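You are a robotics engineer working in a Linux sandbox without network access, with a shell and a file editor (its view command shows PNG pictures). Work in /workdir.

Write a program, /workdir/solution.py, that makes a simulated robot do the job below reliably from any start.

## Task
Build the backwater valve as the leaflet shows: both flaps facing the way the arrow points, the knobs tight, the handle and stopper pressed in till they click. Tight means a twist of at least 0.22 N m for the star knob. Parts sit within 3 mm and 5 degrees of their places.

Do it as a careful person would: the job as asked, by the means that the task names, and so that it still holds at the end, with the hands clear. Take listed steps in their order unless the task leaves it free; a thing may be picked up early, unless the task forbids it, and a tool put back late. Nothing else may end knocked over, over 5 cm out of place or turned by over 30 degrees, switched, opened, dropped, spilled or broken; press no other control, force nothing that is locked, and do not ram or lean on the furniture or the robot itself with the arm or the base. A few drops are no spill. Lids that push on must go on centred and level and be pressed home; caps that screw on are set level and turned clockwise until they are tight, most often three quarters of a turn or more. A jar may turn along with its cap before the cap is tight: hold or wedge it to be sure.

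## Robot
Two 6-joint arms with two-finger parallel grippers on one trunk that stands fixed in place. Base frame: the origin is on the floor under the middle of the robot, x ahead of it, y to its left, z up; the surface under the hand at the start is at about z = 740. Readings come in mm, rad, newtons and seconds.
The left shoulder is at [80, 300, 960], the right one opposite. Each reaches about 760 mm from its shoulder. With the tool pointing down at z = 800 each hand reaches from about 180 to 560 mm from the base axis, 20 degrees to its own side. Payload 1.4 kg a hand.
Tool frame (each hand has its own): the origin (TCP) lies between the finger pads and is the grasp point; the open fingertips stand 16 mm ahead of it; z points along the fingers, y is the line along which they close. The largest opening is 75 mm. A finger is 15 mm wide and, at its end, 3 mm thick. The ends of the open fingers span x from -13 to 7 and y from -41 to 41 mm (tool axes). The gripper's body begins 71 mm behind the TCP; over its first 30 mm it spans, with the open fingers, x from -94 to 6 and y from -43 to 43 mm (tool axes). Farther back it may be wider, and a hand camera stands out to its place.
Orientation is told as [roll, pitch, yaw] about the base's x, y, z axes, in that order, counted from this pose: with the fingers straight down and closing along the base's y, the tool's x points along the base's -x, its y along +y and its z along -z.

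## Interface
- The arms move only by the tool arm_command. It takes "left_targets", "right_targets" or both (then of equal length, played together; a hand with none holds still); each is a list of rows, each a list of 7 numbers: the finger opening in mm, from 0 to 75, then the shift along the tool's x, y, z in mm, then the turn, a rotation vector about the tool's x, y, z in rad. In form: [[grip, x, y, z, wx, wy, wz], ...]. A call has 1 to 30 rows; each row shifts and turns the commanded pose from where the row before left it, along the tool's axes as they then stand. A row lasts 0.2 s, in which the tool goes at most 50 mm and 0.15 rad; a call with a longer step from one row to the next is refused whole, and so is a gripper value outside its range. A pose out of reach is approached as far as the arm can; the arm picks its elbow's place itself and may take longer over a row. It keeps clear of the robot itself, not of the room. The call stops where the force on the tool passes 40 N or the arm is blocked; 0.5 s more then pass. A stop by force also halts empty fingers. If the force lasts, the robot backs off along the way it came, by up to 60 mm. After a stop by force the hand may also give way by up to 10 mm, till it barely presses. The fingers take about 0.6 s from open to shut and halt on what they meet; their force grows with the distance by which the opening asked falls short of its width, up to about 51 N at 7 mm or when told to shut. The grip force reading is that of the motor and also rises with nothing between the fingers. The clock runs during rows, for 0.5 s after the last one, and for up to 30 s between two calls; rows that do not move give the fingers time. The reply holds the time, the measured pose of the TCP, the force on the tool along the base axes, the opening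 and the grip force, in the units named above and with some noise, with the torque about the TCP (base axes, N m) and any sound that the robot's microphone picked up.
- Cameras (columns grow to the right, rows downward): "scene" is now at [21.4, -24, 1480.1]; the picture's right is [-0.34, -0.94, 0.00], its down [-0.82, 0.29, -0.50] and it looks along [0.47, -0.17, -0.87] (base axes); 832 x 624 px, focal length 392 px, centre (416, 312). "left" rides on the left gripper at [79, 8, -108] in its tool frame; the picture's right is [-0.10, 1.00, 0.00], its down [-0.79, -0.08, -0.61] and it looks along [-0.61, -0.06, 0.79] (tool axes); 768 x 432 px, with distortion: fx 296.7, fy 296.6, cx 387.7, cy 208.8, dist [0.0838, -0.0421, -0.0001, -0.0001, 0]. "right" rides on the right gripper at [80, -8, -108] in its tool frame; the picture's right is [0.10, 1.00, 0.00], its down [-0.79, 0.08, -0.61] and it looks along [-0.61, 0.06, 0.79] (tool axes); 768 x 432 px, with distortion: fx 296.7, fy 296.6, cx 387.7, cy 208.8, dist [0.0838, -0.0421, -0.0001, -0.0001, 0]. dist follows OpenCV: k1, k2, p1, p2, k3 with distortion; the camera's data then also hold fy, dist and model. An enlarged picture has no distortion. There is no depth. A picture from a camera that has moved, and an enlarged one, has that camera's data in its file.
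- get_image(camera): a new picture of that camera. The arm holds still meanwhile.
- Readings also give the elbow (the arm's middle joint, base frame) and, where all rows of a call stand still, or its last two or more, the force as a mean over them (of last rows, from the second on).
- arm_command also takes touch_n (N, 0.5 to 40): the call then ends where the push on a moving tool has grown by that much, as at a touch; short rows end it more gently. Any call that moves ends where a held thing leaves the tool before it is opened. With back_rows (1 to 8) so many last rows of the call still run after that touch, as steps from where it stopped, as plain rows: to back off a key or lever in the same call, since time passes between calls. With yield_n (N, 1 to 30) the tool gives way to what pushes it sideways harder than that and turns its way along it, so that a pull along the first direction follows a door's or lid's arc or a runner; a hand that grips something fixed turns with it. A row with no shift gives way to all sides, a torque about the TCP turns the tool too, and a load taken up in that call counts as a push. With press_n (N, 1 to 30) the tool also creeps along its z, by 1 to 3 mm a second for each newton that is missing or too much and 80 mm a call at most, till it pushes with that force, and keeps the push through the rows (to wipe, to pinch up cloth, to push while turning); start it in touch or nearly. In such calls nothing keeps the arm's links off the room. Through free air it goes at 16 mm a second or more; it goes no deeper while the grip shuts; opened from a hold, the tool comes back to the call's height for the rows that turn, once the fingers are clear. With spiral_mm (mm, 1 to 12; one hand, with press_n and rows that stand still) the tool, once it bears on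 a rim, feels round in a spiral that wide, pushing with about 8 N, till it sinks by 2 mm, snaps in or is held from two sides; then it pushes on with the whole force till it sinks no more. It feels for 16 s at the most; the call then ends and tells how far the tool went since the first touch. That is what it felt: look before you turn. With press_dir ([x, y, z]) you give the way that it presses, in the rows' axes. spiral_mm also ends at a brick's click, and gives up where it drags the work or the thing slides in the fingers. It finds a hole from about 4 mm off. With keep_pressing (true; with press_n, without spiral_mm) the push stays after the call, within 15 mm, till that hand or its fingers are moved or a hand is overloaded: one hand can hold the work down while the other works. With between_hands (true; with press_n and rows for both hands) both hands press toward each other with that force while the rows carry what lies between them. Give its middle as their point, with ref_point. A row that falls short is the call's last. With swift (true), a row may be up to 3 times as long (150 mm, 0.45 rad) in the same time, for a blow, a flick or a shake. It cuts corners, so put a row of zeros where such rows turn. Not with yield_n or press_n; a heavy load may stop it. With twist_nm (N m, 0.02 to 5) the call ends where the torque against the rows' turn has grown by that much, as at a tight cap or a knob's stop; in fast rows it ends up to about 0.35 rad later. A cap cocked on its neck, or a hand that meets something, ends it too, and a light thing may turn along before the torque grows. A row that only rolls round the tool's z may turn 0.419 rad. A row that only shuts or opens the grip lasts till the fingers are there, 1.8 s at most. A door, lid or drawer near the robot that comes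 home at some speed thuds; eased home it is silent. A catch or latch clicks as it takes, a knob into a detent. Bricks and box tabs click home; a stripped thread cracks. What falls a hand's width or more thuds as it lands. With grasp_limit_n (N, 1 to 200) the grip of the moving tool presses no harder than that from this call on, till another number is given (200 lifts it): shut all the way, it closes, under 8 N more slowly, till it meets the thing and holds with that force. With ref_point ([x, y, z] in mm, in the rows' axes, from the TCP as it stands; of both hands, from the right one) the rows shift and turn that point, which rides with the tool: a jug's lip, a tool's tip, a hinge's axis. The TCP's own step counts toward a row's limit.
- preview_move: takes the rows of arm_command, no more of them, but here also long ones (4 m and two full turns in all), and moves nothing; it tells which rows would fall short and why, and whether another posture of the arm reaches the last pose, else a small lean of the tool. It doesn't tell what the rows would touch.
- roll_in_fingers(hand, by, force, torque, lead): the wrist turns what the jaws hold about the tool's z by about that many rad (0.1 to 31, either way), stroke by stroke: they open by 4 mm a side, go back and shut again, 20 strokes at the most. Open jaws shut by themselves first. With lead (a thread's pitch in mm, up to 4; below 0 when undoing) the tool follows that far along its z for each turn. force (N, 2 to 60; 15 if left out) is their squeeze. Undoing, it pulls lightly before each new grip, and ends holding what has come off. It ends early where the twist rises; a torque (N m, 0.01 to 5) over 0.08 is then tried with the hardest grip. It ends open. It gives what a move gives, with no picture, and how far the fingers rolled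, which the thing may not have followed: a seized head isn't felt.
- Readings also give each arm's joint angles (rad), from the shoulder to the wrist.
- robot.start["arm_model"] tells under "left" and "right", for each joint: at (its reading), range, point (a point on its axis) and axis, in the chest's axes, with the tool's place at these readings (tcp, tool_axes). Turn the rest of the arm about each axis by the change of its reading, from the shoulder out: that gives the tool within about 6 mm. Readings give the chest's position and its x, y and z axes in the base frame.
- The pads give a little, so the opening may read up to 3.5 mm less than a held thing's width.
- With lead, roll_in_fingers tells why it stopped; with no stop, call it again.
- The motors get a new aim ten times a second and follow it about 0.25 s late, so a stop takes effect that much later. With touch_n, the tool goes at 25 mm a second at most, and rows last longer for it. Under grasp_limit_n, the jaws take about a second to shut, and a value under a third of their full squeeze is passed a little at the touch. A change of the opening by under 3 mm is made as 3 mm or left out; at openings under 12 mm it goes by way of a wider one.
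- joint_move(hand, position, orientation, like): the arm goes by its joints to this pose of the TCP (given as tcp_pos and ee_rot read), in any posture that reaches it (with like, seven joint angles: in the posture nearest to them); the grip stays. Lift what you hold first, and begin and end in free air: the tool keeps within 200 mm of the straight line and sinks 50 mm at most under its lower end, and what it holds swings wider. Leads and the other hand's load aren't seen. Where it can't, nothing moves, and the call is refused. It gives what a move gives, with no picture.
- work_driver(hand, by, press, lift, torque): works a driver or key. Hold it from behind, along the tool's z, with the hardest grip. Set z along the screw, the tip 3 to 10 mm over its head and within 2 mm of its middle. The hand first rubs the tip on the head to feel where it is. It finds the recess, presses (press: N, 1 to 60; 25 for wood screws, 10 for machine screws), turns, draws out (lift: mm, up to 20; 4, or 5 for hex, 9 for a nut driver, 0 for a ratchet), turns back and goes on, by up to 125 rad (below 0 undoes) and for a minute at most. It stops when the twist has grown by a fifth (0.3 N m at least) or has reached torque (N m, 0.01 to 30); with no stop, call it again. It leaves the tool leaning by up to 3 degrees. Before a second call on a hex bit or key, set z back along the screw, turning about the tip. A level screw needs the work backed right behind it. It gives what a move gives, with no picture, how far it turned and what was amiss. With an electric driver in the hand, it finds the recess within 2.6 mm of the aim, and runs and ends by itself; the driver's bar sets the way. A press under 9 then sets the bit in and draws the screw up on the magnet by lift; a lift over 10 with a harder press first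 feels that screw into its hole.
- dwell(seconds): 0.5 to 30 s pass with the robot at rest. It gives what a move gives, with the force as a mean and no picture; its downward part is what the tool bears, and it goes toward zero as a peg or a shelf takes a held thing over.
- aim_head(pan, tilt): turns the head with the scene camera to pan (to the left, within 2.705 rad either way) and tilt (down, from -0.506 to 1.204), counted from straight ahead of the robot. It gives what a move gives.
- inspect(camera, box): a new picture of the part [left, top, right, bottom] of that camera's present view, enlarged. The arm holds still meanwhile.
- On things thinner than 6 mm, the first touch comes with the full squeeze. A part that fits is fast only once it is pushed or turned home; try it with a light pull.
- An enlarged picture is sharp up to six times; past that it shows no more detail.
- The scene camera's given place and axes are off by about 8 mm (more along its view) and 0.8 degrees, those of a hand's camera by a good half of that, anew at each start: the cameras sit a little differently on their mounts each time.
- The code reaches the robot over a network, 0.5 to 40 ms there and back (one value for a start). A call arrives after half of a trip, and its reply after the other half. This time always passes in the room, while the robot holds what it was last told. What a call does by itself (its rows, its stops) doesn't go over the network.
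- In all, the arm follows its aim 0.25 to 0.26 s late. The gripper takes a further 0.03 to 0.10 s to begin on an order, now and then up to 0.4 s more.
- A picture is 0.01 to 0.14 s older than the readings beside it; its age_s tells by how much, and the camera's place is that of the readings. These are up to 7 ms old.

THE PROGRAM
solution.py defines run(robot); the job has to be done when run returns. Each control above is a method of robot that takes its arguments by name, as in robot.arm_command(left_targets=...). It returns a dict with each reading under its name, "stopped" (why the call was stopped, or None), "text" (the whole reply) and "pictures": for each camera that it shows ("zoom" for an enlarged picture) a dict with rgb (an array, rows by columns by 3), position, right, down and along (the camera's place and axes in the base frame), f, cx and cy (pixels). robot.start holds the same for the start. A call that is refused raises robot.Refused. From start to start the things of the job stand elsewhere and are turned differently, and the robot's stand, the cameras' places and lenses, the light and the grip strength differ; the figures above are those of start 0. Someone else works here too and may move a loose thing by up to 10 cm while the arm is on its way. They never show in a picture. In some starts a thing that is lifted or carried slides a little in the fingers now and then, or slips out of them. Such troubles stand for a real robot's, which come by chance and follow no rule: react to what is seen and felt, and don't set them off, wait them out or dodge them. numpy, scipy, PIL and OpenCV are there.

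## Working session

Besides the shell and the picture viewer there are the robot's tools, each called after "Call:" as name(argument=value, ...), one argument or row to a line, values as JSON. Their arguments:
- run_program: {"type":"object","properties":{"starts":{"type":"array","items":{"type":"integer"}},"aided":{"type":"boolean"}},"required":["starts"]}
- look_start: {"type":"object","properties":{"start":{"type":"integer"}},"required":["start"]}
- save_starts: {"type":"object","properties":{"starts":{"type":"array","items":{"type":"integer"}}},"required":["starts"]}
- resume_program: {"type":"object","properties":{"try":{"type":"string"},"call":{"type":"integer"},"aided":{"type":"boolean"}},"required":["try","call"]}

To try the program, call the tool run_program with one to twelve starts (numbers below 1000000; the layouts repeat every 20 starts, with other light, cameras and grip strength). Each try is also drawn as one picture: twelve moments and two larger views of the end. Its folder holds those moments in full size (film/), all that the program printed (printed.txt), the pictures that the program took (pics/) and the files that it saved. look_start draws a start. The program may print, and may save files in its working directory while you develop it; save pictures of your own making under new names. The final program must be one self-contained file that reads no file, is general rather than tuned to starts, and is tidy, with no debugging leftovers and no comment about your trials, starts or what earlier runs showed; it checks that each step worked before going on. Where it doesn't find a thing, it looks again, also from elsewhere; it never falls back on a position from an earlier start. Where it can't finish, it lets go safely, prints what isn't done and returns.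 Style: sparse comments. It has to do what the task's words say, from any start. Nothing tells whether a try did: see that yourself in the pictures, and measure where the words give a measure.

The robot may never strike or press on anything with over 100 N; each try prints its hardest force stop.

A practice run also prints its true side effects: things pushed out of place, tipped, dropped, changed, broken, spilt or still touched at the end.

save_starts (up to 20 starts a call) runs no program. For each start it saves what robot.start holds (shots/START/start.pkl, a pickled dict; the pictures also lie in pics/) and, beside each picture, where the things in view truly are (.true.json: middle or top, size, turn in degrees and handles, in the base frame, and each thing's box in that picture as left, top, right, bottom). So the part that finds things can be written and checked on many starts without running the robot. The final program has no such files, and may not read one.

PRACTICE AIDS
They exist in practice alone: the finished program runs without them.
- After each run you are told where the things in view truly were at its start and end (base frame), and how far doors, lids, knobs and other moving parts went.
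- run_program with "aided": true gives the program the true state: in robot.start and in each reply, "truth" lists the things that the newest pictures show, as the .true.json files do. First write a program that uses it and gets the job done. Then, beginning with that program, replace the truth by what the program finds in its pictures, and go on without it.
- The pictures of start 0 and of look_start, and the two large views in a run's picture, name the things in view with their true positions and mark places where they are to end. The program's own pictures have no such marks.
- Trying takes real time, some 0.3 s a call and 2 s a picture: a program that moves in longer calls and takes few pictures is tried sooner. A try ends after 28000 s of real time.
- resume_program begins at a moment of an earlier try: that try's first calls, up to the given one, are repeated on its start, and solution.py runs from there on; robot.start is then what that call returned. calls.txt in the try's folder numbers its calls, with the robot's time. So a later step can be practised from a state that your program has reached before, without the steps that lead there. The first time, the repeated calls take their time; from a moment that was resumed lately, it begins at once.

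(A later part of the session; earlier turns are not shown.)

```bash
cd /workdir && cat src/job.py
```

```text
# ---------------------------------------------------------------- the job

HOLES = np.array([(x, y, 0) for x, y in STUDS])
SHAFT, GATE_FOOT = np.array([(0, 0, 0), (0, 0, 12.0)]), np.array([(0, -62, 0), (0, 62, 0), (0, 0, 40.0)])
LID_LEVEL, KNOB_LEVEL, THREAD_START, PITCH = 3.0, 11.0, 18.0, 1.25
SQUARE = rad(3.3)
SNUG, TIGHT = 0.25, 0.36
STROKES = ((0.0, FIFTH), (0.7, FIFTH / 2))
PUSHES = (4, 10, 16, 22, 28, 34, 42)


def strokes(P, turn):
    return [P @ pose(R=rz(-a)) for a in (0, turn / 2, turn)]


class Job(Hands):
    def __init__(self, robot):
        super().__init__(robot)
        self.done, self.clicked = [], set()

    def at(self, x, y, z, turn=0.0):
        return self.body.T @ pose((x, y, z), rz(turn))

    def loose(self):
        return [name for name in SORTS if name in self.things and name not in self.done and not self.holder(self.things[name])]

    def near(self, thing, seat, high):
        """Whether a thing that no hand holds is at its seat, or up to so far over it."""
        off = thing.T[:3, 3] - seat[:3, 3]
        return not self.holder(thing) and math.hypot(*off[:2]) < 3.5 and -4 < off[2] < high and tilt_of(thing.T) < 0.15

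    def valve_views(self, points):
        """Close views of these points on the valve: from the head, then from the hands."""
        yield self.head.look(points, 25)
        for arm in sorted(self.arms, key=lambda arm: math.dist(arm.kin.base, points[0])):
            for q in [] if arm.held else self.near_views(arm, points.mean(0), 200, 0.6, self.obstacles(arm), 55, 2)[:1]:
                arm.travel(q, 50)
                view = arm.look(np.r_[points, self.at(0, 0, 0)[None, :3, 3]], 70)
                self.set_by_valve(arm, view, points.mean(0))
                arm.retire()
                yield view

    def examine(self, name, seat, play):
        """Looks for a part on or near its seat, and tells whether it sits right; play is how it may shift and turn there."""
        sort, (shift, turn) = SORTS[name], play
        corners, thing = np.concatenate(sort.shape.corners), self.things.pop(name, None) or Thing(name, sort.shape, seat)
        for view in self.valve_views(apply(seat, corners)):
            fit = find_edges(sort.shape, seat, [view], (shift, shift, 6, 0.02, 0.02, turn), keep=5, spacing=3)
            if fit.support > 0.42 and coloured(sort, fit.T, view, 0.4):
                thing.T, self.things[name] = fit.T, thing
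                right = pose(seat[:3, 3], rz(yaw_of(fit.T if turn > 0.1 else seat)))
                off = thing.corners() - apply(right, corners)
                level = -5 < off[:, 2].min() and off[:, 2].max() < 2.6
                if level and np.linalg.norm(off[:, :2], axis=1).max() < 3 and gap(fit.T, right)[1] < SQUARE:
                    thing.T = fit_edges(sort.shape, fit.T, [view], (shift, shift, 0.1, 0.001, 0.001, turn), 3, prior=right, spacing=3).T
                    return True
        return False

    def look_on_lid(self, name):
        rise, sort = FLANGE + KNOB_LEVEL - TABLE, SORTS[name]
        sort = sort._replace(level=TABLE + rise + 5, rests=[(shifted(T, rise * UP), period) for T, period in sort.rests])
        for view in self.valve_views(self.things["lid"].corners()):
            for fit in self.guesses(sort, view):
                over_lid = (np.abs(apply(inv(self.body.T), fit.centre)[:2]) < (112, 92)).all()
                if over_lid and fit.support > sort.support and coloured(sort, fit.T, view, 0.5):
                    self.things[name] = Thing(name, sort.shape, fit.T)
                    return

    def locate(self, name, seat=None, play=None):
        """Brings what is known of the bench up to date, and returns the part."""
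        self.park()
        self.forget_views()
        self.scan(self.head, [other for other in self.loose() if self.things[other].T[2, 3] < TABLE + 80])
        self.search(NEEDED)
        if name not in self.things and play:
            self.examine(name, seat, play)
        if name not in self.things and "lid" in self.done:
            self.look_on_lid(name)
        if name not in self.things:
            raise Trouble(f"the {name} was not found")
        return self.things[name]

    def check(self, name, seat, play):
        if not self.examine(name, seat, play):
            raise Trouble(f"the {name} does not sit in its place")

    def model_valve(self):
        self.valve = Shape()
        for thing in map(self.things.get, self.built):
            self.valve.add(thing.shape, inv(self.body.T) @ thing.T)

    # ---- parts that no hand can get at

    def within_reach(self, thing, shift=0.0, most=3.5):
        """Whether the thing, shifted so, can be taken when the lid is on."""
        trial = Thing(thing.name, thing.shape, shifted(thing.T, shift))
        planner = Planner(self, trial, [])
        planner.obstacles = self.obstacles(without=[thing]) + [(LID, self.at(0, 0, LID_LEVEL))]
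        return planner.first_cost() < most

    def free_along(self, points, way, obstacles, room):
        moved = np.concatenate([points + share * way for share in np.linspace(0, 1, int(np.linalg.norm(way) / 15) + 2)])
        return all(shape.clearance(apply(inv(T), moved), within=room + 1) > room for shape, T in obstacles)

    def pushes(self, thing):
        """Straight shifts over the free bench that bring the thing well within reach, the shortest first."""
        found, obstacles = [], self.obstacles(without=[thing])
        for way in (rz(a)[:, 0] for a in yaw_of(self.body.T) + angles(0, 350, 10)):
            for far in range(40, 300, 20):
                if self.margin(thing.middle() + far * way) < 80 or not self.free_along(thing.corners(), (far + 30) * way, obstacles, 15):
                    break
                if self.within_reach(thing, far * way, 1.0) and self.within_reach(thing, (far + 40) * way, 1.0):
                    found.append((far + 20) * way)
                    break
        return sorted(found, key=np.linalg.norm)[:4]

    def sweeps(self, thing, gasket):
        """Goals that take the gasket, upright, down behind the thing, along and up again; past the fifth, poses only ask for room."""
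        obstacles, foot = self.obstacles(without=[thing, gasket]), thing.middle() * (1, 1, 0) + (TABLE + 6) * UP
        for push in self.pushes(thing):
            way, lift = unit(push), 50 * UP
            for slant, rise, aside in itertools.product(angles(-35, 35, 5), angles(60, 110, 10), range(-50, 51, 10)):
                edge = pose(foot - 55 * way, rz(math.atan2(way[1], way[0]) + slant) @ ry(-rise)) @ pose((110, aside, 0))
                points, end, back = apply(edge, GASKET.cloud), push + 30 * way, push + 10 * way
                legs = [(points, end, obstacles), (points, lift, obstacles + [(thing.shape, thing.T)]), (points + back, lift, obstacles)]
                if all(self.free_along(*leg, 7) for leg in legs):
                    for P in (edge @ pose(R=rx(flip)) @ pose(-1.5 * UP) for flip in (0, math.pi)):
                        shifts = [lift, 0, end, back, back + lift, *(np.linspace(0 * end, end, 9) - 5 * UP)]
                        yield 3 * abs(slant) + (aside / 70) ** 2, [shifted(P, shift) for shift in shifts]

    def fetch(self, name):
        """Pushes a part to where a hand can take it, with the gasket, which has the length for that."""
        thing, gasket = self.things[name], self.locate("gasket")
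        goals = list(self.sweeps(thing, gasket))
        if not goals:
            raise Trouble(f"no way found to get at the {name}")
        arm, poses = self.bring(gasket, goals)
        self.other(arm).retire()
        arm.travel(poses[0] @ inv(arm.grasp))
        view = arm.look()
        self.regard(arm, view)
        self.set_by_valve(arm, view, apply(arm.place(), TIPS))
        self.things.pop(name, None)
        for P in poses[:5]:
            if arm.glide(P @ inv(arm.grasp), 35):
                raise Trouble(f"the {arm.name} arm was stopped behind the {name}")
        self.regard(arm)
        self.locate(name)

    def fetch_all(self):
        for _ in range(3):
            far = [name for name in self.loose() if name in (*KNOBS, "handle", "stopper") and not self.within_reach(self.things[name])]
            try:
                for name in far:
                    self.fetch(name)
            except Trouble as why:
                print(why)
                self.recover()
                self.locate("gasket")

    # ---- parts that are set in

    def set_in(self, name, seat, goals, lead, short, play):
        thing = self.locate(name, seat, play)
        if not self.near(thing, seat, 2.5):
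            arm, poses = self.put(thing, goals, lead, short)
            seat = shifted(poses[-1], (seat[2, 3] - poses[-1][2, 3]) * UP)
            self.unhand(arm)
            self.leave(arm)
        self.check(name, seat, play)

    def fit_gate(self, name, x):
        goals = [((end - FLOOR) / 40, [self.at(x, 0, z) for z in (22, 8, end)]) for end in np.arange(FLOOR, -85, 10.5)]
        self.set_in(name, self.at(x, 0, FLOOR), goals, GATE_FOOT, 25, (0.7, 0.01))

    def fit_cover(self, name, level, release, turns):
        if name == "gasket":
            self.fetch_all()
        goals = [(0, [self.at(0, 0, z, a) for z in (42, STUD_TOP + 5, release)]) for a in turns]
        self.set_in(name, self.at(0, 0, level), goals, HOLES, 4, (1.5, 0.01))
        self.built.append(name)
        self.model_valve()

    # ---- knobs

    def hold_in_place(self, thing, goals):
        """Grips a part on the valve so that the hand can take it through a goal's poses; returns the arm and those."""
        for _ in range(3):
            (_, arm, grip), (_, poses) = Planner(self, thing, goals).solve(direct=True)
            if self.grab(thing, arm, grip):
                return arm, poses
        raise Trouble(f"no hold on the {thing.name}")

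    def start_thread(self, arm, first, axis):
        """Turns the held knob a little under a light push, and pulls lightly to feel that the thread has it; returns the turn."""
        arm.send([arm.aim_for(turned(first, rz(-a), axis), -RUB * UP, axis) for a in np.linspace(0, 0.4, 6)], twist_nm=SNUG)
        turn = -rotvec(arm.place() @ inv(first))[2]
        T = turned(first, rz(-turn), axis)
        arm.glide(shifted(T, 9 * UP), 30)
        if (arm.place() - T)[2, 3] > 5.8:
            raise Trouble(f"the {arm.held.name} has not caught the thread")
        arm.glide(T, 30)
        arm.held = None
        return turn

    def screw(self, arm, stud, stroke):
        """Turns the held knob down stroke by stroke until it is tight, and opens the hand."""
        knob, width, across = arm.held, arm.hold.width, inv(arm.grasp)[:3, 1]
        height = min(knob.T[2, 3] - FLANGE, THREAD_START)
        first = self.at(*stud, height, yaw_of(inv(self.body.T) @ knob.T)) @ inv(arm.grasp)
        askew = (math.atan2(across[1], across[0]) + 0.1) % (FIFTH / 2) - 0.1
        axis, sunk, firm = self.at(*stud, height)[:3, 3], 0.0, 0
        done = self.start_thread(arm, first, axis)

        def arc(start, end, step):
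            T = shifted(first, -min(sunk, height - KNOB_LEVEL) * UP)
            return [arm.aim_for(turned(T, rz(-a), axis)) for a in np.linspace(start, end, int(abs(end - start) / step) + 2)[1:]]

        for _ in range(round(20 * math.pi / stroke)):
            aims = arc(done, stroke, 0.05 if firm else 0.14)
            stop = arm.send(aims + aims[-1:], twist_nm=TIGHT if firm else SNUG)
            reached = -rotvec(arm.place() @ inv(first))[2]
            sunk += PITCH * (reached - done) / (2 * math.pi)
            knob.T = self.at(*stud, max(height - sunk, KNOB_LEVEL), yaw_of(inv(self.body.T) @ arm.place() @ arm.grasp))
            if stop and "torque" not in stop:
                raise Trouble(f"the {arm.name} arm was stopped at the {knob.name}: {stop}")
            if stop and firm:
                return arm.fingers(width + kind_of(KNOB).spare)
            done, firm = (reached, 2) if stop else (askew, max(firm - 1, 0))
            back = [] if stop else arc(stroke, done, 0.14)
            aims = [arm.aim] * 2 + back + (back[-1:] or [arm.aim]) * 3
            arm.send(aims, [width + kind_of(KNOB).spare] * (len(aims) - 2) + [0, 0])
            if not stop:
                arm.grasp, askew = inv(arm.place()) @ knob.T, 0.0
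            if abs(arm.opening - width) > 4:
                del self.things[knob.name]
                raise Trouble(f"the {knob.name} is no longer on its stud")
        raise Trouble(f"the {knob.name} does not get tight")

    def fit_knob(self, name, stud):
        seat, play = self.at(*stud, KNOB_LEVEL), (1.5, 0.3)
        knob = self.locate(name, shifted(seat, 4 * UP), play)
        if self.near(knob, seat, 9):
            arm, poses = self.hold_in_place(knob, [(cost, strokes(knob.T, stroke)) for cost, stroke in STROKES])
        else:
            goals = [(cost, [self.at(*stud, z, a) for z in (40, STUD_TOP + 4, THREAD_START)] + strokes(self.at(*stud, KNOB_LEVEL, a), stroke))
                     for a in angles(0, 348, 12) for cost, stroke in STROKES]
            arm, poses = self.put(knob, goals, SHAFT, 6)
            self.work_in(arm, poses[2], RUB)
        self.screw(arm, stud, gap(poses[-3], poses[-1])[1])
        self.leave(arm)
        self.check(name, pose(seat[:3, 3], knob.T[:3, :3]), play)

    # ---- parts that click in

    def heard_click(self):
        return any(sound in self.heard for sound in ("click", "snap"))

    def pressing_pose(self, thing, top):
        """An arm and a pose for pressing on a point with shut fingers, with little load on the soft wrist."""
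        options, obstacles = [], self.obstacles(without=[thing])
        for arm, yaw, lean in itertools.product(self.arms, angles(0, 345, 15), angles(-5, 55, 5)):
            R = tool_axes(yaw, lean)
            tip = min((vec(x, 0, 15.5) for x in (-4, 4)), key=lambda tip: R[2] @ tip)
            T = pose(top - R @ tip, R)
            (q, margin), above = arm.joints_for(T), arm.joints_for(shifted(T, 45 * UP))[1]
            if min(margin, above) > 0.08:
                options.append((np.linalg.norm(arm.kin.levers(q, tip)[3:, 2]) / 60 + strain(margin), arm, T))
        for _, arm, T in sorted(options, key=lambda option: option[0]):
            if arm.room_at(shifted(T, -3 * UP), obstacles, 0) > 5:
                return arm, T
        raise Trouble(f"no way found to press on the {thing.name}")

    def press(self, thing, seat):
        """Pushes the part down with shut fingers, harder each time, until it clicks."""
        top = apply(seat, thing.shape.bounds[1] * UP)
        arm, T = self.pressing_pose(thing, top)
        high = max((thing.T - seat)[2, 3], 5) + 6
        self.other(arm).retire()
        arm.fingers(0)
        arm.travel(shifted(T, max(high + 12, 45) * UP))
        self.set_by_valve(arm, arm.look(thing.corners(), 90), top)
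        arm.glide(shifted(T, high * UP), 40)
        arm.settle(shifted(T, high * UP), 1.0)
        arm.glide(T, 20, touch_n=12)
        for force in PUSHES:
            aim = arm.aim_for(T, -force * UP, top)
            if self.heard_click() or arm.send([blend(arm.aim, aim, share) for share in (0.25, 0.5, 0.75, 1, 1)]):
                break
        arm.glide(T, 60)
        arm.glide(shifted(T, 45 * UP), 60)
        arm.retire()

    def fit_plug(self, name, x, depth, turns, play):
        boss = self.things["lid"].T @ pose((x, 0, BOSS_TOP))
        seat = shifted(boss, -depth * UP)
        thing, self.heard = self.locate(name, seat, play), ""
        if not self.near(thing, seat, depth - 3):
            self.clicked.discard(name)
            goals = [(0, [boss @ pose((0, 0, z), rz(a)) for z in (20, 4, 2 - depth)]) for a in turns]
            arm, _ = self.put(thing, goals, SHAFT, 0.4 * depth)
            self.unhand(arm)
            self.draw_back(arm)
        elif len(turns) == 2 and abs(wrap(yaw_of(thing.T) - yaw_of(seat), math.pi)) > 0.7 * SQUARE:
            right = turned(thing.T, rz(wrap(yaw_of(seat) - yaw_of(thing.T), math.pi)), thing.T[:3, 3])
            arm, _ = self.hold_in_place(thing, [(0, [thing.T, right])])
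            self.regard(arm)
            arm.glide(turned(arm.place(), rz(yaw_of(right) - yaw_of(thing.T)), thing.T[:3, 3]), 30)
            self.unhand(arm)
            self.draw_back(arm)
        if not self.heard_click() and not (name in self.clicked and self.near(thing, seat, 2.5)):
            self.press(thing, seat)
        if self.heard_click():
            self.clicked.add(name)
        self.park()
        self.check(name, seat, play)
        if name not in self.clicked:
            raise Trouble(f"the {name} did not click")

    # ---- the whole

    def steps(self):
        yield from ((name, self.fit_gate, x) for name, x in zip(GATES, SLOTS))
        yield "gasket", self.fit_cover, 0.0, 8.5, (0, math.pi)
        yield "lid", self.fit_cover, LID_LEVEL, LID_LEVEL, (0,)
        yield from ((name, self.fit_knob, stud) for name, stud in zip(KNOBS, STUDS))
        yield "handle", self.fit_plug, LOCK, 31.0, (0, math.pi), (1.5, 0.05)
        yield "stopper", self.fit_plug, TEST, 11.5, angles(0, 345, 15), (1.5, 0.3)

    def recover(self):
        for arm in sorted(self.arms, key=lambda arm: bool(arm.held)) * 2:
            with contextlib.suppress(Trouble):
                self.clear_off(arm)

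    def persist(self, step, *arguments, tries=6):
        for left in reversed(range(tries)):
            try:
                return step(*arguments)
            except Trouble as why:
                if not left:
                    raise
                print(f"{why}; trying again")
                self.recover()

    def number_knobs(self):
        """The knob farthest behind the body goes on first, while no other is in the arm's way."""
        for name, knob in zip(KNOBS, sorted(map(self.things.get, KNOBS), key=lambda knob: -(inv(self.body.T) @ knob.T)[1, 3])):
            knob.name, self.things[name] = name, knob

    def build(self):
        self.persist(self.survey, tries=2)
        self.number_knobs()
        for name, step, *arguments in self.steps():
            if name not in self.done:
                self.persist(step, name, *arguments)
                self.done.append(name)

    def give_up(self):
        """Puts back what a hand holds, or failing that sets it down, and parks the arms."""
        self.recover()
        for thing in [arm.held for arm in self.arms if arm.held]:
            with contextlib.suppress(Trouble):
                self.lay(self.bring(thing, [(0, [shifted(thing.home, kind_of(thing.shape).lift * UP), thing.home])])[0], thing.home)
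        for arm in self.arms:
            if arm.held:
                with contextlib.suppress(Trouble):
                    self.set_down(arm)
        self.recover()


def run(robot):
    job = Job(robot)
    try:
        job.build()
        print("The valve is built.")
    except Trouble as why:
        print(f"Stopped: {why}. Not done: {', '.join(name for name, *_ in job.steps() if name not in job.done)}.")
        job.give_up()
```

```bash
cd /workdir && cat src/act.py
```

```text
# ---------------------------------------------------------------- handling things

ARM_SLOP, GRASP_SLOP = stiffness((2, 2, 2, 0.006, 0.006, 0.006)), vec(2.5, 0.6, 2.5, 0.012, 0.06, 0.012)
ALONG_PADS = vec(1, 0, 1, 0, 1, 0)
HEAD_SURE = stiffness((0.3, 0.3, 0.3, 0.001, 0.001, 0.001))
RUB = 2.5  # N
ON_BENCH, IN_HAND = (8, 8, 2.5, 0.01, 0.01, 0.1), (5, 5, 5, 0.02, 0.02, 0.02)


def in_series(*infos):
    """The information that is left when the errors of several measurements add up."""
    return np.linalg.inv(sum(np.linalg.inv(info + stiffness((100, 100, 100, 1, 1, 1))) for info in infos))


def sideways_doubt(info, points, centre):
    """How far (mm, one sigma) these points may be off sideways."""
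    J = np.array([np.r_[axis, np.cross(p - centre, axis)] for p in points for axis in np.eye(3)[:2]])
    return math.sqrt(((J @ np.linalg.inv(info)) * J).sum(1).max())


def grasp_slop(arm, scale=1.0):
    spread, axis = np.linalg.inv(stiffness(GRASP_SLOP * (1 + (scale - 1) * ALONG_PADS), arm.place()[:3, :3])), arm.held.T[:3, 2]
    spread[3:, 3:] += kind_of(arm.held.shape).spin ** 2 * np.outer(axis, axis)
    return np.linalg.inv(spread)


def between_pads(arm, grasp):
    """The nearest grasp that lies flat between the pads."""
    ideal = inv(arm.hold.T)
    return twisted(ideal, twist_between(ideal, grasp, TIPS) * ALONG_PADS, TIPS)


def edge_on(thing, view):
    return thing.shape is GATE and abs(unit(thing.middle() - view.T[:3, 3]) @ thing.T[:3, 0]) < 0.25


class Hands(Bench):
    def __init__(self, robot):
        super().__init__(robot)
        self.valve, self.built = BODY, ["body"]

    def holder(self, thing):
        return next((arm for arm in self.arms if arm.held is thing), None)

    # ---- measuring

    def spot(self, arm, thing, loose):
        """Fits a thing that this hand does not hold in its view; returns its pose if it is there."""
        view = arm.look(thing.corners(), 14).without(thing.name)
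        fit = find_edges(thing.shape, thing.T, [view], loose)
        if fit.support > 0.4 and coloured(SORTS[thing.name], fit.T, view, 0.3):
            return fit.T

    def regard(self, arm, view=None):
        """Finds how the held thing sits in the fingers; returns how sure that is."""
        thing, tool = arm.held, arm.place()
        if edge_on(thing, arm.sight()):
            return grasp_slop(arm)
        view = (view or arm.look(thing.corners(), 15)).without(thing.name)
        fits = [find_edges(thing.shape, tool @ arm.taken, [view], grasp_slop(arm, scale), apply(tool, TIPS)) for scale in (1, 3)]
        slid = fits[1].support > max(fits[0].support + 0.08, 0.5) and fits[1].count > 60
        fit = fits[slid]
        seen, arm.askew = fit.support > 0.4 and fit.count > 30, fit.support < 0.4 and fit.count > 60
        if arm.askew:
            raise Trouble(f"the {thing.name} does not sit right in the fingers")
        if seen:
            thing.T, arm.grasp = fit.T, inv(tool) @ fit.T
            arm.taken = between_pads(arm, arm.grasp) if slid else arm.taken
        return fit.info * seen + grasp_slop(arm)

    def set_by_valve(self, arm, view, centre):
        """Corrects an arm, and its view, by how the valve shows; returns how sure that is."""
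        prior = ARM_SLOP if arm.sure is None else arm.sure
        fit = find_edges(self.valve, self.body.T, [view.without(*self.built)], prior, centre)
        if fit.support < 0.45:
            return prior
        change = self.body.T @ inv(fit.T)
        view.T, arm.local = change @ view.T, change @ arm.local
        return fit.info + ARM_SLOP

    def gauge(self, arm, lead, watcher):
        """Finds where the held thing truly is against the valve; lead is its points that matter."""
        thing, centre = arm.held, apply(arm.place(), TIPS)
        points = apply(thing.T, lead)
        focus = np.r_[thing.corners(), points - 20 * UP]
        view = arm.look(focus, 45)
        in_hand, at_valve = self.regard(arm, view), self.set_by_valve(arm, view, centre)
        thing.T = T = arm.place() @ arm.grasp
        info = in_series(in_hand, at_valve)
        for camera in filter(None, (watcher, self.head)):
            gain = in_series(camera.sight().without(thing.name).information(thing.shape, T, centre), HEAD_SURE)
            gain = gain * (not edge_on(thing, camera.sight()))
            if camera is watcher or sideways_doubt(info + gain, points, centre) < sideways_doubt(info, points, centre) - 0.06:
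                view, sure = camera.look(focus, 50), HEAD_SURE
                if camera is watcher:
                    sure = watcher.sure = self.set_by_valve(watcher, view, centre)
                view = view.without(thing.name)
                fit = find_edges(thing.shape, thing.T, [view], in_series(info, sure) / 2, centre, spacing=4)
                if camera is watcher and edge_on(thing, arm.sight()):
                    slid = find_edges(thing.shape, thing.T, [view], in_series(info, sure, grasp_slop(arm, 3)), centre, spacing=4)
                    fit = slid if slid.support > fit.support + 0.08 else fit
                if fit.support > 0.4:
                    thing.T, info = fit.T, info + in_series(fit.info, sure)
        slid_by = np.linalg.solve(in_hand, in_series(in_hand, at_valve) @ twist_between(T, thing.T, centre))
        arm.grasp = inv(arm.place()) @ twisted(T, slid_by, centre)
        arm.taken = between_pads(arm, arm.grasp)
        arm.grasp = arm.taken if edge_on(thing, arm.sight()) else arm.grasp
        arm.local = thing.T @ inv(arm.place() @ arm.grasp) @ arm.local

    def post_watcher(self, arm, poses, lead):
        """Sends the free hand to where its camera best adds to this one's view of the held thing."""
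        watcher, thing, centre = self.other(arm), arm.held, apply(arm.place(), TIPS)

        def information(view, known=0):
            return in_series(view.without(thing.name).information(thing.shape, thing.T, centre) * (not edge_on(thing, view)) + known,
                             view.without(*self.built).information(self.valve, self.body.T, centre) + ARM_SLOP)

        def doubt(q):
            return sideways_doubt(known + information(watcher.sight(watcher.place(q) @ watcher.mount)), thing.corners(), centre)

        known = information(arm.sight(), grasp_slop(arm))
        obstacles = self.obstacles(watcher) + [b for P in poses for b in arm.bodies(arm.joints_for(P @ inv(arm.grasp))[0], OPEN)]
        for q in sorted(self.near_views(watcher, apply(poses[1], lead).mean(0), 180, 0.1, obstacles, 45, 40), key=doubt)[:3]:
            with contextlib.suppress(Trouble):
                watcher.travel(q, 40)
                return watcher

    # ---- taking and laying

    def reach_to(self, arm, T, speed):
        start = arm.place()
        if arm.glide(T, speed, touch_n=14) or arm.settle(T, 1.2) > 6:
            arm.aim = arm.read
            arm.glide(start)
            raise Trouble(f"the {arm.name} hand met something")

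    def clasp(self, arm, thing, grip):
        arm.fingers(0)
        if not -4.5 < arm.opening - grip.width < 3:
            arm.fingers(grip.opening)
            raise Trouble(f"the {thing.name} was not gripped")
        arm.held, arm.hold, arm.askew, thing.view = thing, grip._replace(width=arm.opening + 0.5), False, None
        arm.grasp = arm.taken = between_pads(arm, inv(arm.place()) @ thing.T)

    def unhand(self, arm, spare=None):
        thing, arm.held = arm.held, None
        arm.fingers(arm.hold.width + (spare or kind_of(thing.shape).spare))

    def draw_back(self, arm):
        arm.aim = arm.read
        arm.glide(shifted(arm.place(), 50 * arm.way_out(arm.place(), self.obstacles())[0]))

    def grab(self, thing, arm, grip):
        """Closes the hand on a thing where it is; tells whether it was still near enough to the plan for that."""
        planned = thing.T
        thing.missed.append((arm, grip))
        self.other(arm).retire()
        arm.fingers(grip.opening)
        way, _ = arm.way_out(planned @ grip.T, self.obstacles(), grip.opening)
        arm.travel(shifted(planned @ grip.T, BACK_OFF * way))
        for by in (25, 0):
            T = self.spot(arm, thing, ON_BENCH)
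            if T is None:
                del self.things[thing.name]
                raise Trouble(f"the {thing.name} is not where it was")
            thing.T = T
            moved = gap(planned @ grip.T, T @ grip.T)[0] > 12
            if moved or arm.joints_for(T @ grip.T)[1] < 0:
                thing.missed *= not moved
                return False
            self.reach_to(arm, shifted(T @ grip.T, by * way), 60 if by else 25)
        self.clasp(arm, thing, grip)
        thing.missed.clear()
        return True

    def take(self, thing, arm, grip):
        if self.grab(thing, arm, grip):
            thing.home = thing.T if thing.home is None else thing.home
            way, _ = arm.way_out(arm.place(), self.obstacles())
            T = shifted(arm.place(), lift_off(arm, thing, arm.place(), way, self.obstacles())[0])
            if arm.glide(T, 50):
                raise Trouble(f"the {thing.name} does not come free")
            arm.settle(T, 4, tries=2)
            self.regard(arm)

    def lay(self, arm, P):
        thing = arm.held
        arm.travel(shifted(P, kind_of(thing.shape).lift * UP) @ inv(arm.grasp))
        self.regard(arm)
        arm.glide(shifted(P, 8 * UP) @ inv(arm.grasp), 40, touch_n=14)
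        arm.glide(shifted(P, -3 * UP) @ inv(arm.grasp), 12, touch_n=6)
        self.unhand(arm)
        thing.T = P
        self.draw_back(arm)
        T = self.spot(arm, thing, ON_BENCH)
        if T is None:
            del self.things[thing.name]
            raise Trouble(f"the {thing.name} did not stay where it was laid")
        thing.T = T

    def set_down(self, arm):
        """Lets go of the held thing on any free spot of the bench, where it has to be found anew."""
        (bench, half), obstacles, load = self.top, self.obstacles(arm), apply(arm.grasp, arm.held.shape.cloud)
        for u in self.rng.uniform(-1, 1, (3000, 4)):
            T = pose(apply(bench, (*(u[:2] * half), 0)), tool_axes(math.pi * u[2], 0.6 + 0.6 * u[3]))
            T = shifted(T, (TABLE + 30 - apply(T, load)[:, 2].min()) * UP)
            if self.margin(apply(T, load)).min() > 120 and arm.room_at(T, obstacles, None, load) > 29:
                arm.travel(T)
                arm.glide(shifted(T, -34 * UP), 15, touch_n=6)
                name = arm.held.name
                self.unhand(arm, 25)
                self.draw_back(arm)
                del self.things[name]
                return

    def hand_over(self, giver, P, taker, grip):
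        thing = giver.held
        taker.retire()
        giver.travel(P @ inv(giver.grasp))
        self.regard(giver)
        taker.fingers(grip.opening)
        taker.travel(backed(thing.T @ grip.T, 60, 0))
        try:
            for by in (25, 0):
                T = self.spot(taker, thing, IN_HAND)
                if T is None:
                    raise Trouble(f"the {taker.name} hand's camera does not make out the {thing.name}")
                taker.local = thing.T @ inv(T) @ taker.local
                self.reach_to(taker, backed(thing.T @ grip.T, by, 0), 60 if by else 25)
            self.clasp(taker, thing, grip)
        except Trouble:
            taker.glide(backed(taker.place(), 45, 0), 50)
            raise
        self.unhand(giver, 20)
        giver.glide(backed(giver.place(), 60, 0))
        giver.retire()
        self.regard(taker)

    def bring(self, thing, goals):
        """Gets the thing into a hold from which it can reach a goal; returns the arm and that goal's poses."""
        for _ in range(10):
            (what, *step), arm = Planner(self, thing, goals).solve()[0], self.holder(thing)
            if what == "put":
                return arm, step[0]
            if what == "take":
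                self.take(thing, *step)
            elif what == "lay":
                self.lay(arm, *step)
            else:
                self.hand_over(arm, *step)
        raise Trouble(f"no good hold on the {thing.name}")

    # ---- putting in

    def line_up(self, arm, P, lead, watcher):
        for _ in range(3):
            arm.glide(P @ inv(arm.grasp), 40)
            arm.settle(P @ inv(arm.grasp), 1.0, apply(arm.grasp, lead), 3)
            before = apply(arm.held.T, lead)
            self.gauge(arm, lead, watcher)
            if np.abs(apply(arm.held.T, lead) - before)[:, :2].max() < 0.7:
                break
        arm.settle(P @ inv(arm.grasp), 0.6, apply(arm.grasp, lead), 8)

    def work_in(self, arm, P, force):
        """Bears on the held thing where it has come to rest, and rubs it round in a spiral so that it can slip in."""
        P = shifted(P, (arm.held.T - P)[2, 3] * UP)
        ways = [rz(k * math.pi / 4)[:, 0] * share for k, share in enumerate(np.r_[0, np.linspace(0, 1, 17), [1] * 6, 0.5, 0])]
        aims = [arm.aim_for(shifted(P, way) @ inv(arm.grasp), force * (0.9 * way - UP), P[:3, 3]) for way in ways]
        arm.send(aims + aims[-1:])

    def lower(self, arm, end, short):
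        """Takes the held thing down to the end in growing steps, working it past what it catches on."""
        step, stuck = 6.0, 0
        for _ in range(25):
            high = (arm.held.T - end)[2, 3]
            to = max(high - step, 0)
            arm.glide(shifted(end, to * UP) @ inv(arm.grasp), 20, touch_n=14)
            step, high = 1.6 * step, (arm.held.T - end)[2, 3]
            if high - to > 3.2 and high > short:
                self.work_in(arm, end, RUB * (1 + stuck))
                step, stuck = 6.0, (stuck + 1) * (high - (arm.held.T - end)[2, 3] < 2.5 + stuck)
            elif to == 0 or high - to > 3.2:
                return True
            if stuck == 3:
                break
        return False

    def put(self, thing, goals, lead, short):
        """Lowers the thing from a goal's first pose by way of the second to within short of the third, and holds on."""
        arm, poses = self.bring(thing, goals)
        self.other(arm).retire()
        arm.travel(poses[0] @ inv(arm.grasp))
        watcher = self.post_watcher(arm, poses, lead)
        self.gauge(arm, lead, watcher)
        for _ in range(4):
            self.line_up(arm, poses[1], lead, watcher)
            if self.lower(arm, poses[2], short):
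                self.gauge(arm, lead, watcher)
                off = apply(thing.T, lead) - apply(poses[2], lead)
                if np.linalg.norm(off[:, :2].mean(0)) < 5.5 and off[:, 2].max() < short + 2:
                    return arm, poses
            arm.glide(shifted(poses[1], 3 * UP) @ inv(arm.grasp), 30, touch_n=20)
        raise Trouble(f"the {thing.name} does not go in")

    def leave(self, arm):
        """Takes an open hand off the work, and both arms out of the way."""
        self.draw_back(arm)
        self.other(arm).retire()
        arm.retire()

    def clear_off(self, arm):
        """After a mishap: frees the hand from whatever it is close to, and parks the arm."""
        arm.aim = arm.read
        if not arm.held and arm.grip == 0:
            arm.fingers(arm.opening + 14)
        for _ in range(5):
            load = apply(arm.grasp, arm.held.shape.cloud) if arm.held else None
            if arm.room(arm.q, self.obstacles(arm), None, load) > 20:
                break
            arm.glide(shifted(arm.place(), 30 * UP) if arm.held else backed(arm.place(), 25, 0.5), 40)
        if arm.held and arm.askew:
            self.set_down(arm)
        arm.retire()
```

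```bash
cd /workdir && cat src/plan.py
```

```text
# ---------------------------------------------------------------- grips and how to chain them

Grip = collections.namedtuple("Grip", "T width opening cost")
Kind = collections.namedtuple("Kind", "grips lift middle spare spin", defaults=(10, 0))
EXTRA_LEG = 2.0
ROOM, SCANT_ROOM = 2.0, -1.2  # the shapes are drawn generously, so a thing in a tight spot is still tried for
MEETING_ROOM = ((300, -200, 980), (520, 200, 1150))


def pinch(tip, R, width, cost=0.0, spare=14.0):
    """The grip that has the fingertips at this point of a thing."""
    return Grip(pose(vec(*tip) - 14 * R[:, 2], R), width, min(OPEN, width + spare), cost)


def tip_drop(lean):
    return 2 * math.cos(lean) + 6.5 * abs(math.sin(lean))


def angles(first, last, step):
    return np.radians(np.arange(first, last + 0.1, step))


def gate_grips():
    for yaw, lean in itertools.product((0, math.pi), angles(-90, 90, 7.5)):
        for depth, cost in ((7, 0.0), (1, 0.5))[:1 + (abs(lean) > 1)]:
            tip = rz(yaw) @ vec(depth * math.sin(lean), 0, 118.5 + tip_drop(lean))
            yield pinch(tip, tool_axes(yaw, lean), 44, cost)
    for yaw, lean in itertools.product((-math.pi / 2, math.pi / 2), angles(-60, 75, 15)):
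        yield pinch(rz(yaw) @ vec(10 * math.sin(lean), 0, 111.5 + tip_drop(lean)), tool_axes(yaw, lean), 14)
    for y, z, off, flip in itertools.product((-41, 41), (22, 97), angles(-45, 45, 7.5), (0, math.pi)):
        inward = math.atan2(-math.copysign(1, y), math.copysign(1, z - 60))
        yield pinch((0, y, z), tool_axes(math.pi / 2, inward + off) @ rz(flip), 6, 0.4, 20)


def gasket_grips():
    for lean, flip, side in itertools.product(angles(0, 82.5, 7.5), (0, math.pi), (-1, 1)):
        z, flat = tip_drop(lean) - 5.5, lean > 0.8
        for y in (-40, -20, 0, 20, 40):
            yield pinch((96 * side, y, z), tool_axes(math.pi / 2 + flip, lean), 28, (y / 50) ** 2 + flat, 12)
        for x in () if flat else (-30, 0, 30):
            yield pinch((x, 77 * side, z), tool_axes(flip, lean), 26, (x / 50) ** 2, 12)


def lid_grips():
    for lean, flip, y in itertools.product(angles(-15, 52.5, 7.5), (0, math.pi), (-20, 0)):
        tip = vec(BAR, 0, 12 + tip_drop(lean)) + rz(flip) @ vec(0, y + 14 * math.sin(lean), 0)
        yield pinch(tip, tool_axes(math.pi / 2 + flip, lean), 14, abs(y) / 30, 20)
    for lean, yaw in itertools.product(angles(0, 45, 15), angles(0, 345, 15)):
        yield pinch((TEST, 0, 10.5 + tip_drop(lean)), tool_axes(yaw, lean), 36, 3.0)
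        yield pinch((LOCK, 0, 10.5 + tip_drop(lean)), tool_axes(yaw, lean), 23, 3.5)


def grips_from_below(depth, width):
    """For a round part that has landed on its head."""
    for lean, yaw in itertools.product(angles(0, 45, 15), angles(0, 330, 30)):
        yield pinch((0, 0, depth - tip_drop(lean)), rx(math.pi) @ tool_axes(yaw, lean), width, 1.5)


def knob_grips():
    for lean, yaw in itertools.product(angles(-15, 52.5, 7.5), angles(0, 354, 6)):
        across = LOBE_AT * np.sin(np.arange(5) * FIFTH - yaw)
        tip = rz(yaw) @ vec(4 * math.sin(lean) - 4 * math.cos(lean), (across.max() + across.min()) / 2, 6 + tip_drop(lean))
        askew = abs(wrap(yaw - math.pi / 2, FIFTH / 2)) > 0.05
        yield pinch(tip, tool_axes(yaw, lean), np.ptp(across) + 2 * LOBE, 0.3 * askew + 0.2 * abs(lean))
    yield from grips_from_below(9.0, 18)


def handle_grips():
    for lean, flip in itertools.product(angles(-180, 172.5, 7.5), (0, math.pi)):
        R = tool_axes(math.pi / 2 + flip, lean)
        for depth in (7, 3, 0):
            yield pinch(vec(0, 0, 48.5) + R @ vec(1, 0, depth), R, 56, (7 - depth) / 8, 12)
        for z in (15, 9):
            yield pinch(vec(0, 0, z) + R @ vec(1, 0, 5), R, 11, 2.5 - z / 10)
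        R = rx(math.pi / 2) @ tool_axes(flip, lean)
        for x in (-21, 21):
            yield pinch(vec(x, 0, 48.5) + R @ vec(1, 0, 4), R, 16.5, 1.2)


def stopper_grips():
    for lean, yaw in itertools.product(angles(-15, 52.5, 7.5), angles(0, 345, 15)):
        yield pinch((0, 0, 18 + tip_drop(lean)), tool_axes(yaw, lean), 26, spare=18)
    yield from grips_from_below(8.0, 24)


@functools.lru_cache(None)
def kind_of(shape):
    """How a shape is handled: its grips, the lift that frees it, its middle, the spare opening, and how it may spin in a grip."""
    kind = {GATE: Kind(gate_grips, 50, 62 * UP), GASKET: Kind(gasket_grips, 25, 0 * UP), LID: Kind(lid_grips, 25, 5 * UP),
            KNOB: Kind(knob_grips, 30, 15 * UP, 17, 0.12), HANDLE: Kind(handle_grips, 35, 40 * UP), STOPPER: Kind(stopper_grips, 35, 16 * UP)}[shape]

    def free(grip):
        openings = (grip.opening, grip.width + 7)[:1 + (shape is HANDLE)]
        return all(shape.clearance(apply(grip.T, hand_shape("left", round(opening)).cloud)) > 1.2 + 2 * k for k, opening in enumerate(openings))

    return kind._replace(grips=list(filter(free, kind.grips())))


def backed(T, by=BACK_OFF, up=1.0):
    """Tool poses drawn back along the fingers, and up."""
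    way = up * UP - T[..., :3, 2]
    return shifted(T, way * by / np.linalg.norm(way, axis=-1, keepdims=True))


def lift_off(arm, thing, T, way, obstacles):
    """The shift that lifts a gripped thing, and the room for it: straight up, or else the way the hand came."""
    for shift in kind_of(thing.shape).lift * np.array([UP, way])[:1 + (way[2] > 0.6 and thing.shape is not GATE)]:
        room = min(arm.room_at(shifted(T, share * shift), obstacles, 50) for share in (0.5, 1))
        if room > 2:
            break
    return shift, room


def strain(margin):
    return np.where(margin > 0.035, 1.5 * np.clip(1 - margin / 0.35, 0, 1) ** 3, np.inf)


class Planner:
    """Finds the holds that take a thing to a goal: one, or more by way of the bench or from hand to hand.

    A hold is a number that stands for an arm and a grip. A goal is a cost and the poses that the thing passes through."""

    def __init__(self, cell, thing, goals):
        self.cell, self.thing, self.goals, self.kind = cell, thing, goals, kind_of(thing.shape)
        self.holder = next((arm for arm in cell.arms if arm.held is thing), None)
        self.grips = list(self.kind.grips)
        if self.holder:
            self.grips.append(self.holder.hold._replace(T=inv(self.holder.grasp)))
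        self.G = np.array([g.T for g in self.grips])
        self.slack = 0.045 * (np.arange(len(self.G)) == len(self.kind.grips))  # a hold that is had already is not given up lightly
        self.obstacles = cell.obstacles(without=[thing])
        self.cost = np.tile([g.cost for g in self.grips], 2)
        self.put = np.array([cost + self.strains(np.array(poses)).max(0) for cost, poses in goals])
        self.places = [thing.T]
        self.rest = self.resting(self.places)
        for arm, grip in thing.missed:
            alike = np.abs(self.G[:, :3, :3] - grip.T[:3, :3]).max((1, 2)) < 0.2
            self.rest[0] += 3 * np.outer([other is arm for other in cell.arms], alike).ravel()
        self.swap, self.checked = None, {}

    def hold(self, h):
        return self.cell.arms[h // len(self.grips)], self.grips[h % len(self.grips)]

    def strains(self, poses, change=lambda T: T, slack=0.0):
        parts = (change(some[:, None] @ self.G) for some in batches(poses, 100))
        return np.block([[strain(arm.margins(T) + slack + self.slack) for arm in self.cell.arms] for T in parts])

    def resting(self, places):
        poses = np.array(places)
        corners = np.concatenate(hand_shape("left", OPEN).corners)
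        lowest = np.array([(poses[:, 2] @ G @ np.c_[corners, np.ones(len(corners))].T).min(1) for G in self.G]).T
        cost = np.maximum.reduce([self.strains(poses), np.minimum(self.strains(poses, backed, 0.02) / 2, 1.0),
                                  self.strains(poses, lambda T: shifted(T, self.kind.lift * UP), 0.03) / 2])
        return np.where(np.tile(lowest, 2) > TABLE + 2, cost, np.inf)

    def add_bench(self):
        self.places += self.cell.free_places(self.thing)
        self.rest = np.r_[self.rest[:1], self.resting(self.places)[1:]]

    def add_air(self):
        rng, n = np.random.default_rng(1), len(self.grips)
        self.air = np.array([pose(p - R @ self.kind.middle, R) for p, R in
                             zip(rng.uniform(*MEETING_ROOM, (5000, 3)), Rotation.random(5000, rng).as_matrix())])
        twist = self.air[:, 2, :3] @ np.cross(self.G[:, :3, 1], self.kind.middle - self.G[:, :3, 3]).T / 60
        self.aloft = np.maximum(self.strains(self.air), self.strains(self.air, lambda T: backed(T, 60, 0))) + np.tile(twist ** 2, 2)
        like = np.exp(-8 * self.aloft)
        pairs = -np.log(like[:, :n].T @ like[:, n:] + 1e-300) / 8
        self.swap = np.full((2 * n, 2 * n), np.inf)
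        self.swap[:n, n:] = np.where(pairs < 20, np.maximum(pairs, 0), np.inf)
        self.swap[n:, :n] = self.swap[:n, n:].T

    # ---- checks, made only for the steps that a chain would use

    def room_to_take(self, h, P, least):
        arm, grip = self.hold(h)
        T = P @ grip.T
        room = arm.room_at(T, self.obstacles, grip.opening)
        if room > least:
            way, out = arm.way_out(T, self.obstacles + [(self.thing.shape, P)], grip.opening)
            room = min(room, out, lift_off(arm, self.thing, T, way, self.obstacles)[1])
        return room

    def room_to_put(self, h, k):
        arm, grip = self.hold(h)
        tools = [P @ grip.T for P in self.goals[k][1]]
        return min(arm.room_at(T, self.obstacles, grip.width + self.kind.spare - 2) for T in tools + [backed(tools[-1], 40)])

    def room_between(self, a, b):
        (giver, g), (taker, t) = self.hold(a), self.hold(b)
        pairs = [(g.T, g.width, backed(t.T, d, 0), t.opening) for d in (0, 30)]
        pairs += [(backed(g.T, d, 0), g.width + 8, t.T, t.width) for d in (0, 30)]
        room = 60.0
        for A, wide_a, B, wide_b in pairs:
            if room > 4:
                room = min(room, giver.shape(wide_a).clearance(apply(inv(A) @ B, taker.shape(wide_b).cloud), within=15))
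        return min(room, *(self.thing.shape.clearance(apply(backed(x.T, d, 0), taker.shape(x.opening).cloud)) + 3
                           for x in (g, t) for d in (15, 35))) if room > 4 else room

    def meeting(self, a, b):
        (giver, g), (taker, t) = self.hold(a), self.hold(b)
        cost = self.aloft[:, a] + self.aloft[:, b]
        for k in np.argsort(cost)[:12]:
            P = self.air[k]
            load = apply(inv(g.T), self.thing.shape.cloud)
            if np.isfinite(cost[k]) and giver.room_at(P @ g.T, self.obstacles, g.opening, load) > 30:
                links = giver.bodies(giver.joints_for(P @ g.T)[0])[1:]
                if min(taker.room_at(backed(P @ t.T, d, 0), self.obstacles + links, t.opening) for d in (0, 60)) > 20:
                    return P

    def passes(self, step):
        """Checks a step; one that fails is struck out, and one with little room costs more."""
        if step not in self.checked:
            what, h, k = step
            table, at = {"place": (self.rest, (k, h)), "put": (self.put, (k, h)), "pass": (self.swap, (h, k))}[what]
            least = SCANT_ROOM if (what, k) == ("place", 0) else ROOM
            room = (self.room_to_take(h, self.places[k], least) if what == "place" else
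                    self.room_to_put(h, k) if what == "put" else self.room_between(h, k) - 2)
            self.checked[step] = self.meeting(h, k) if what == "pass" and room > least else room
            extra = np.inf if room <= least or self.checked[step] is None else np.interp(room, (SCANT_ROOM, 1, ROOM, 5), (16, 4, 0.3, 0))
            table[at] += extra
            return extra == 0
        return True

    # ---- search

    def first_cost(self):
        """What the best hold on the thing costs where it is."""
        while True:
            h = int(np.argmin(self.rest[0] + self.cost))
            if np.isinf(self.rest[0, h]) or self.passes(("place", h, 0)):
                return self.rest[0, h] + self.cost[h]

    def chain(self):
        direct = self.put.min(0)
        value, by_bench, by_air = self.cost + direct, np.full(len(direct), np.inf), np.full(len(direct), np.inf)
        for _ in range(3 if len(self.places) > 1 or self.swap is not None else 0):
            if len(self.places) > 1:
                onward = (self.rest[1:] + value).min(1)
                by_bench = (self.rest[1:] + onward[:, None]).min(0) + EXTRA_LEG
            if self.swap is not None:
                by_air = (self.swap + value).min(1) + 1.5 * EXTRA_LEG
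            value = self.cost + np.minimum.reduce([direct, by_bench, by_air])
        if self.holder:
            h = (self.cell.arms.index(self.holder) + 1) * len(self.grips) - 1
            total, steps = value[h], []
        else:
            h = int(np.argmin(self.rest[0] + value))
            total, steps = self.rest[0, h] + value[h], [("place", h, 0)]
        while np.isfinite(total) and len(steps) < 12:
            way = np.argmin([direct[h], by_bench[h], by_air[h]])
            if way == 0:
                return total, steps + [("put", h, int(np.argmin(self.put[:, h])))]
            if way == 1:
                k = 1 + int(np.argmin(self.rest[1:, h] + onward))
                after = int(np.argmin(self.rest[k] + value))
                steps += [("place", h, k), ("place", after, k)]
            else:
                after = int(np.argmin(self.swap[h] + value))
                steps.append(("pass", h, after))
            h = after
        return np.inf, None

    def best(self):
        for _ in range(2500):
            total, steps = self.chain()
            if steps is None or all([self.passes(step) for step in steps]):
                return total, steps
        return np.inf, None

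    def solve(self, direct=False):
        """Steps: ("take", arm, grip), ("lay", pose), ("pass", pose, arm, grip) and at last ("put", goal's poses)."""
        total, steps = self.best()
        for widen, bound in ((self.add_bench, 1.5 * EXTRA_LEG), (self.add_air, 4 * EXTRA_LEG)):
            if total > bound and not direct:
                widen()
                total, steps = self.best()
        if steps is None:
            raise Trouble(f"no way found to bring the {self.thing.name} to its place")
        self.total, holding, plan = total, bool(self.holder), []
        for step in steps:
            what, h, k = step
            if what == "place":
                plan.append(("lay", self.places[k]) if holding else ("take", *self.hold(h)))
                holding = not holding
            else:
                plan.append(("put", self.goals[k][1]) if what == "put" else ("pass", self.checked[step], *self.hold(k)))
        return plan
```

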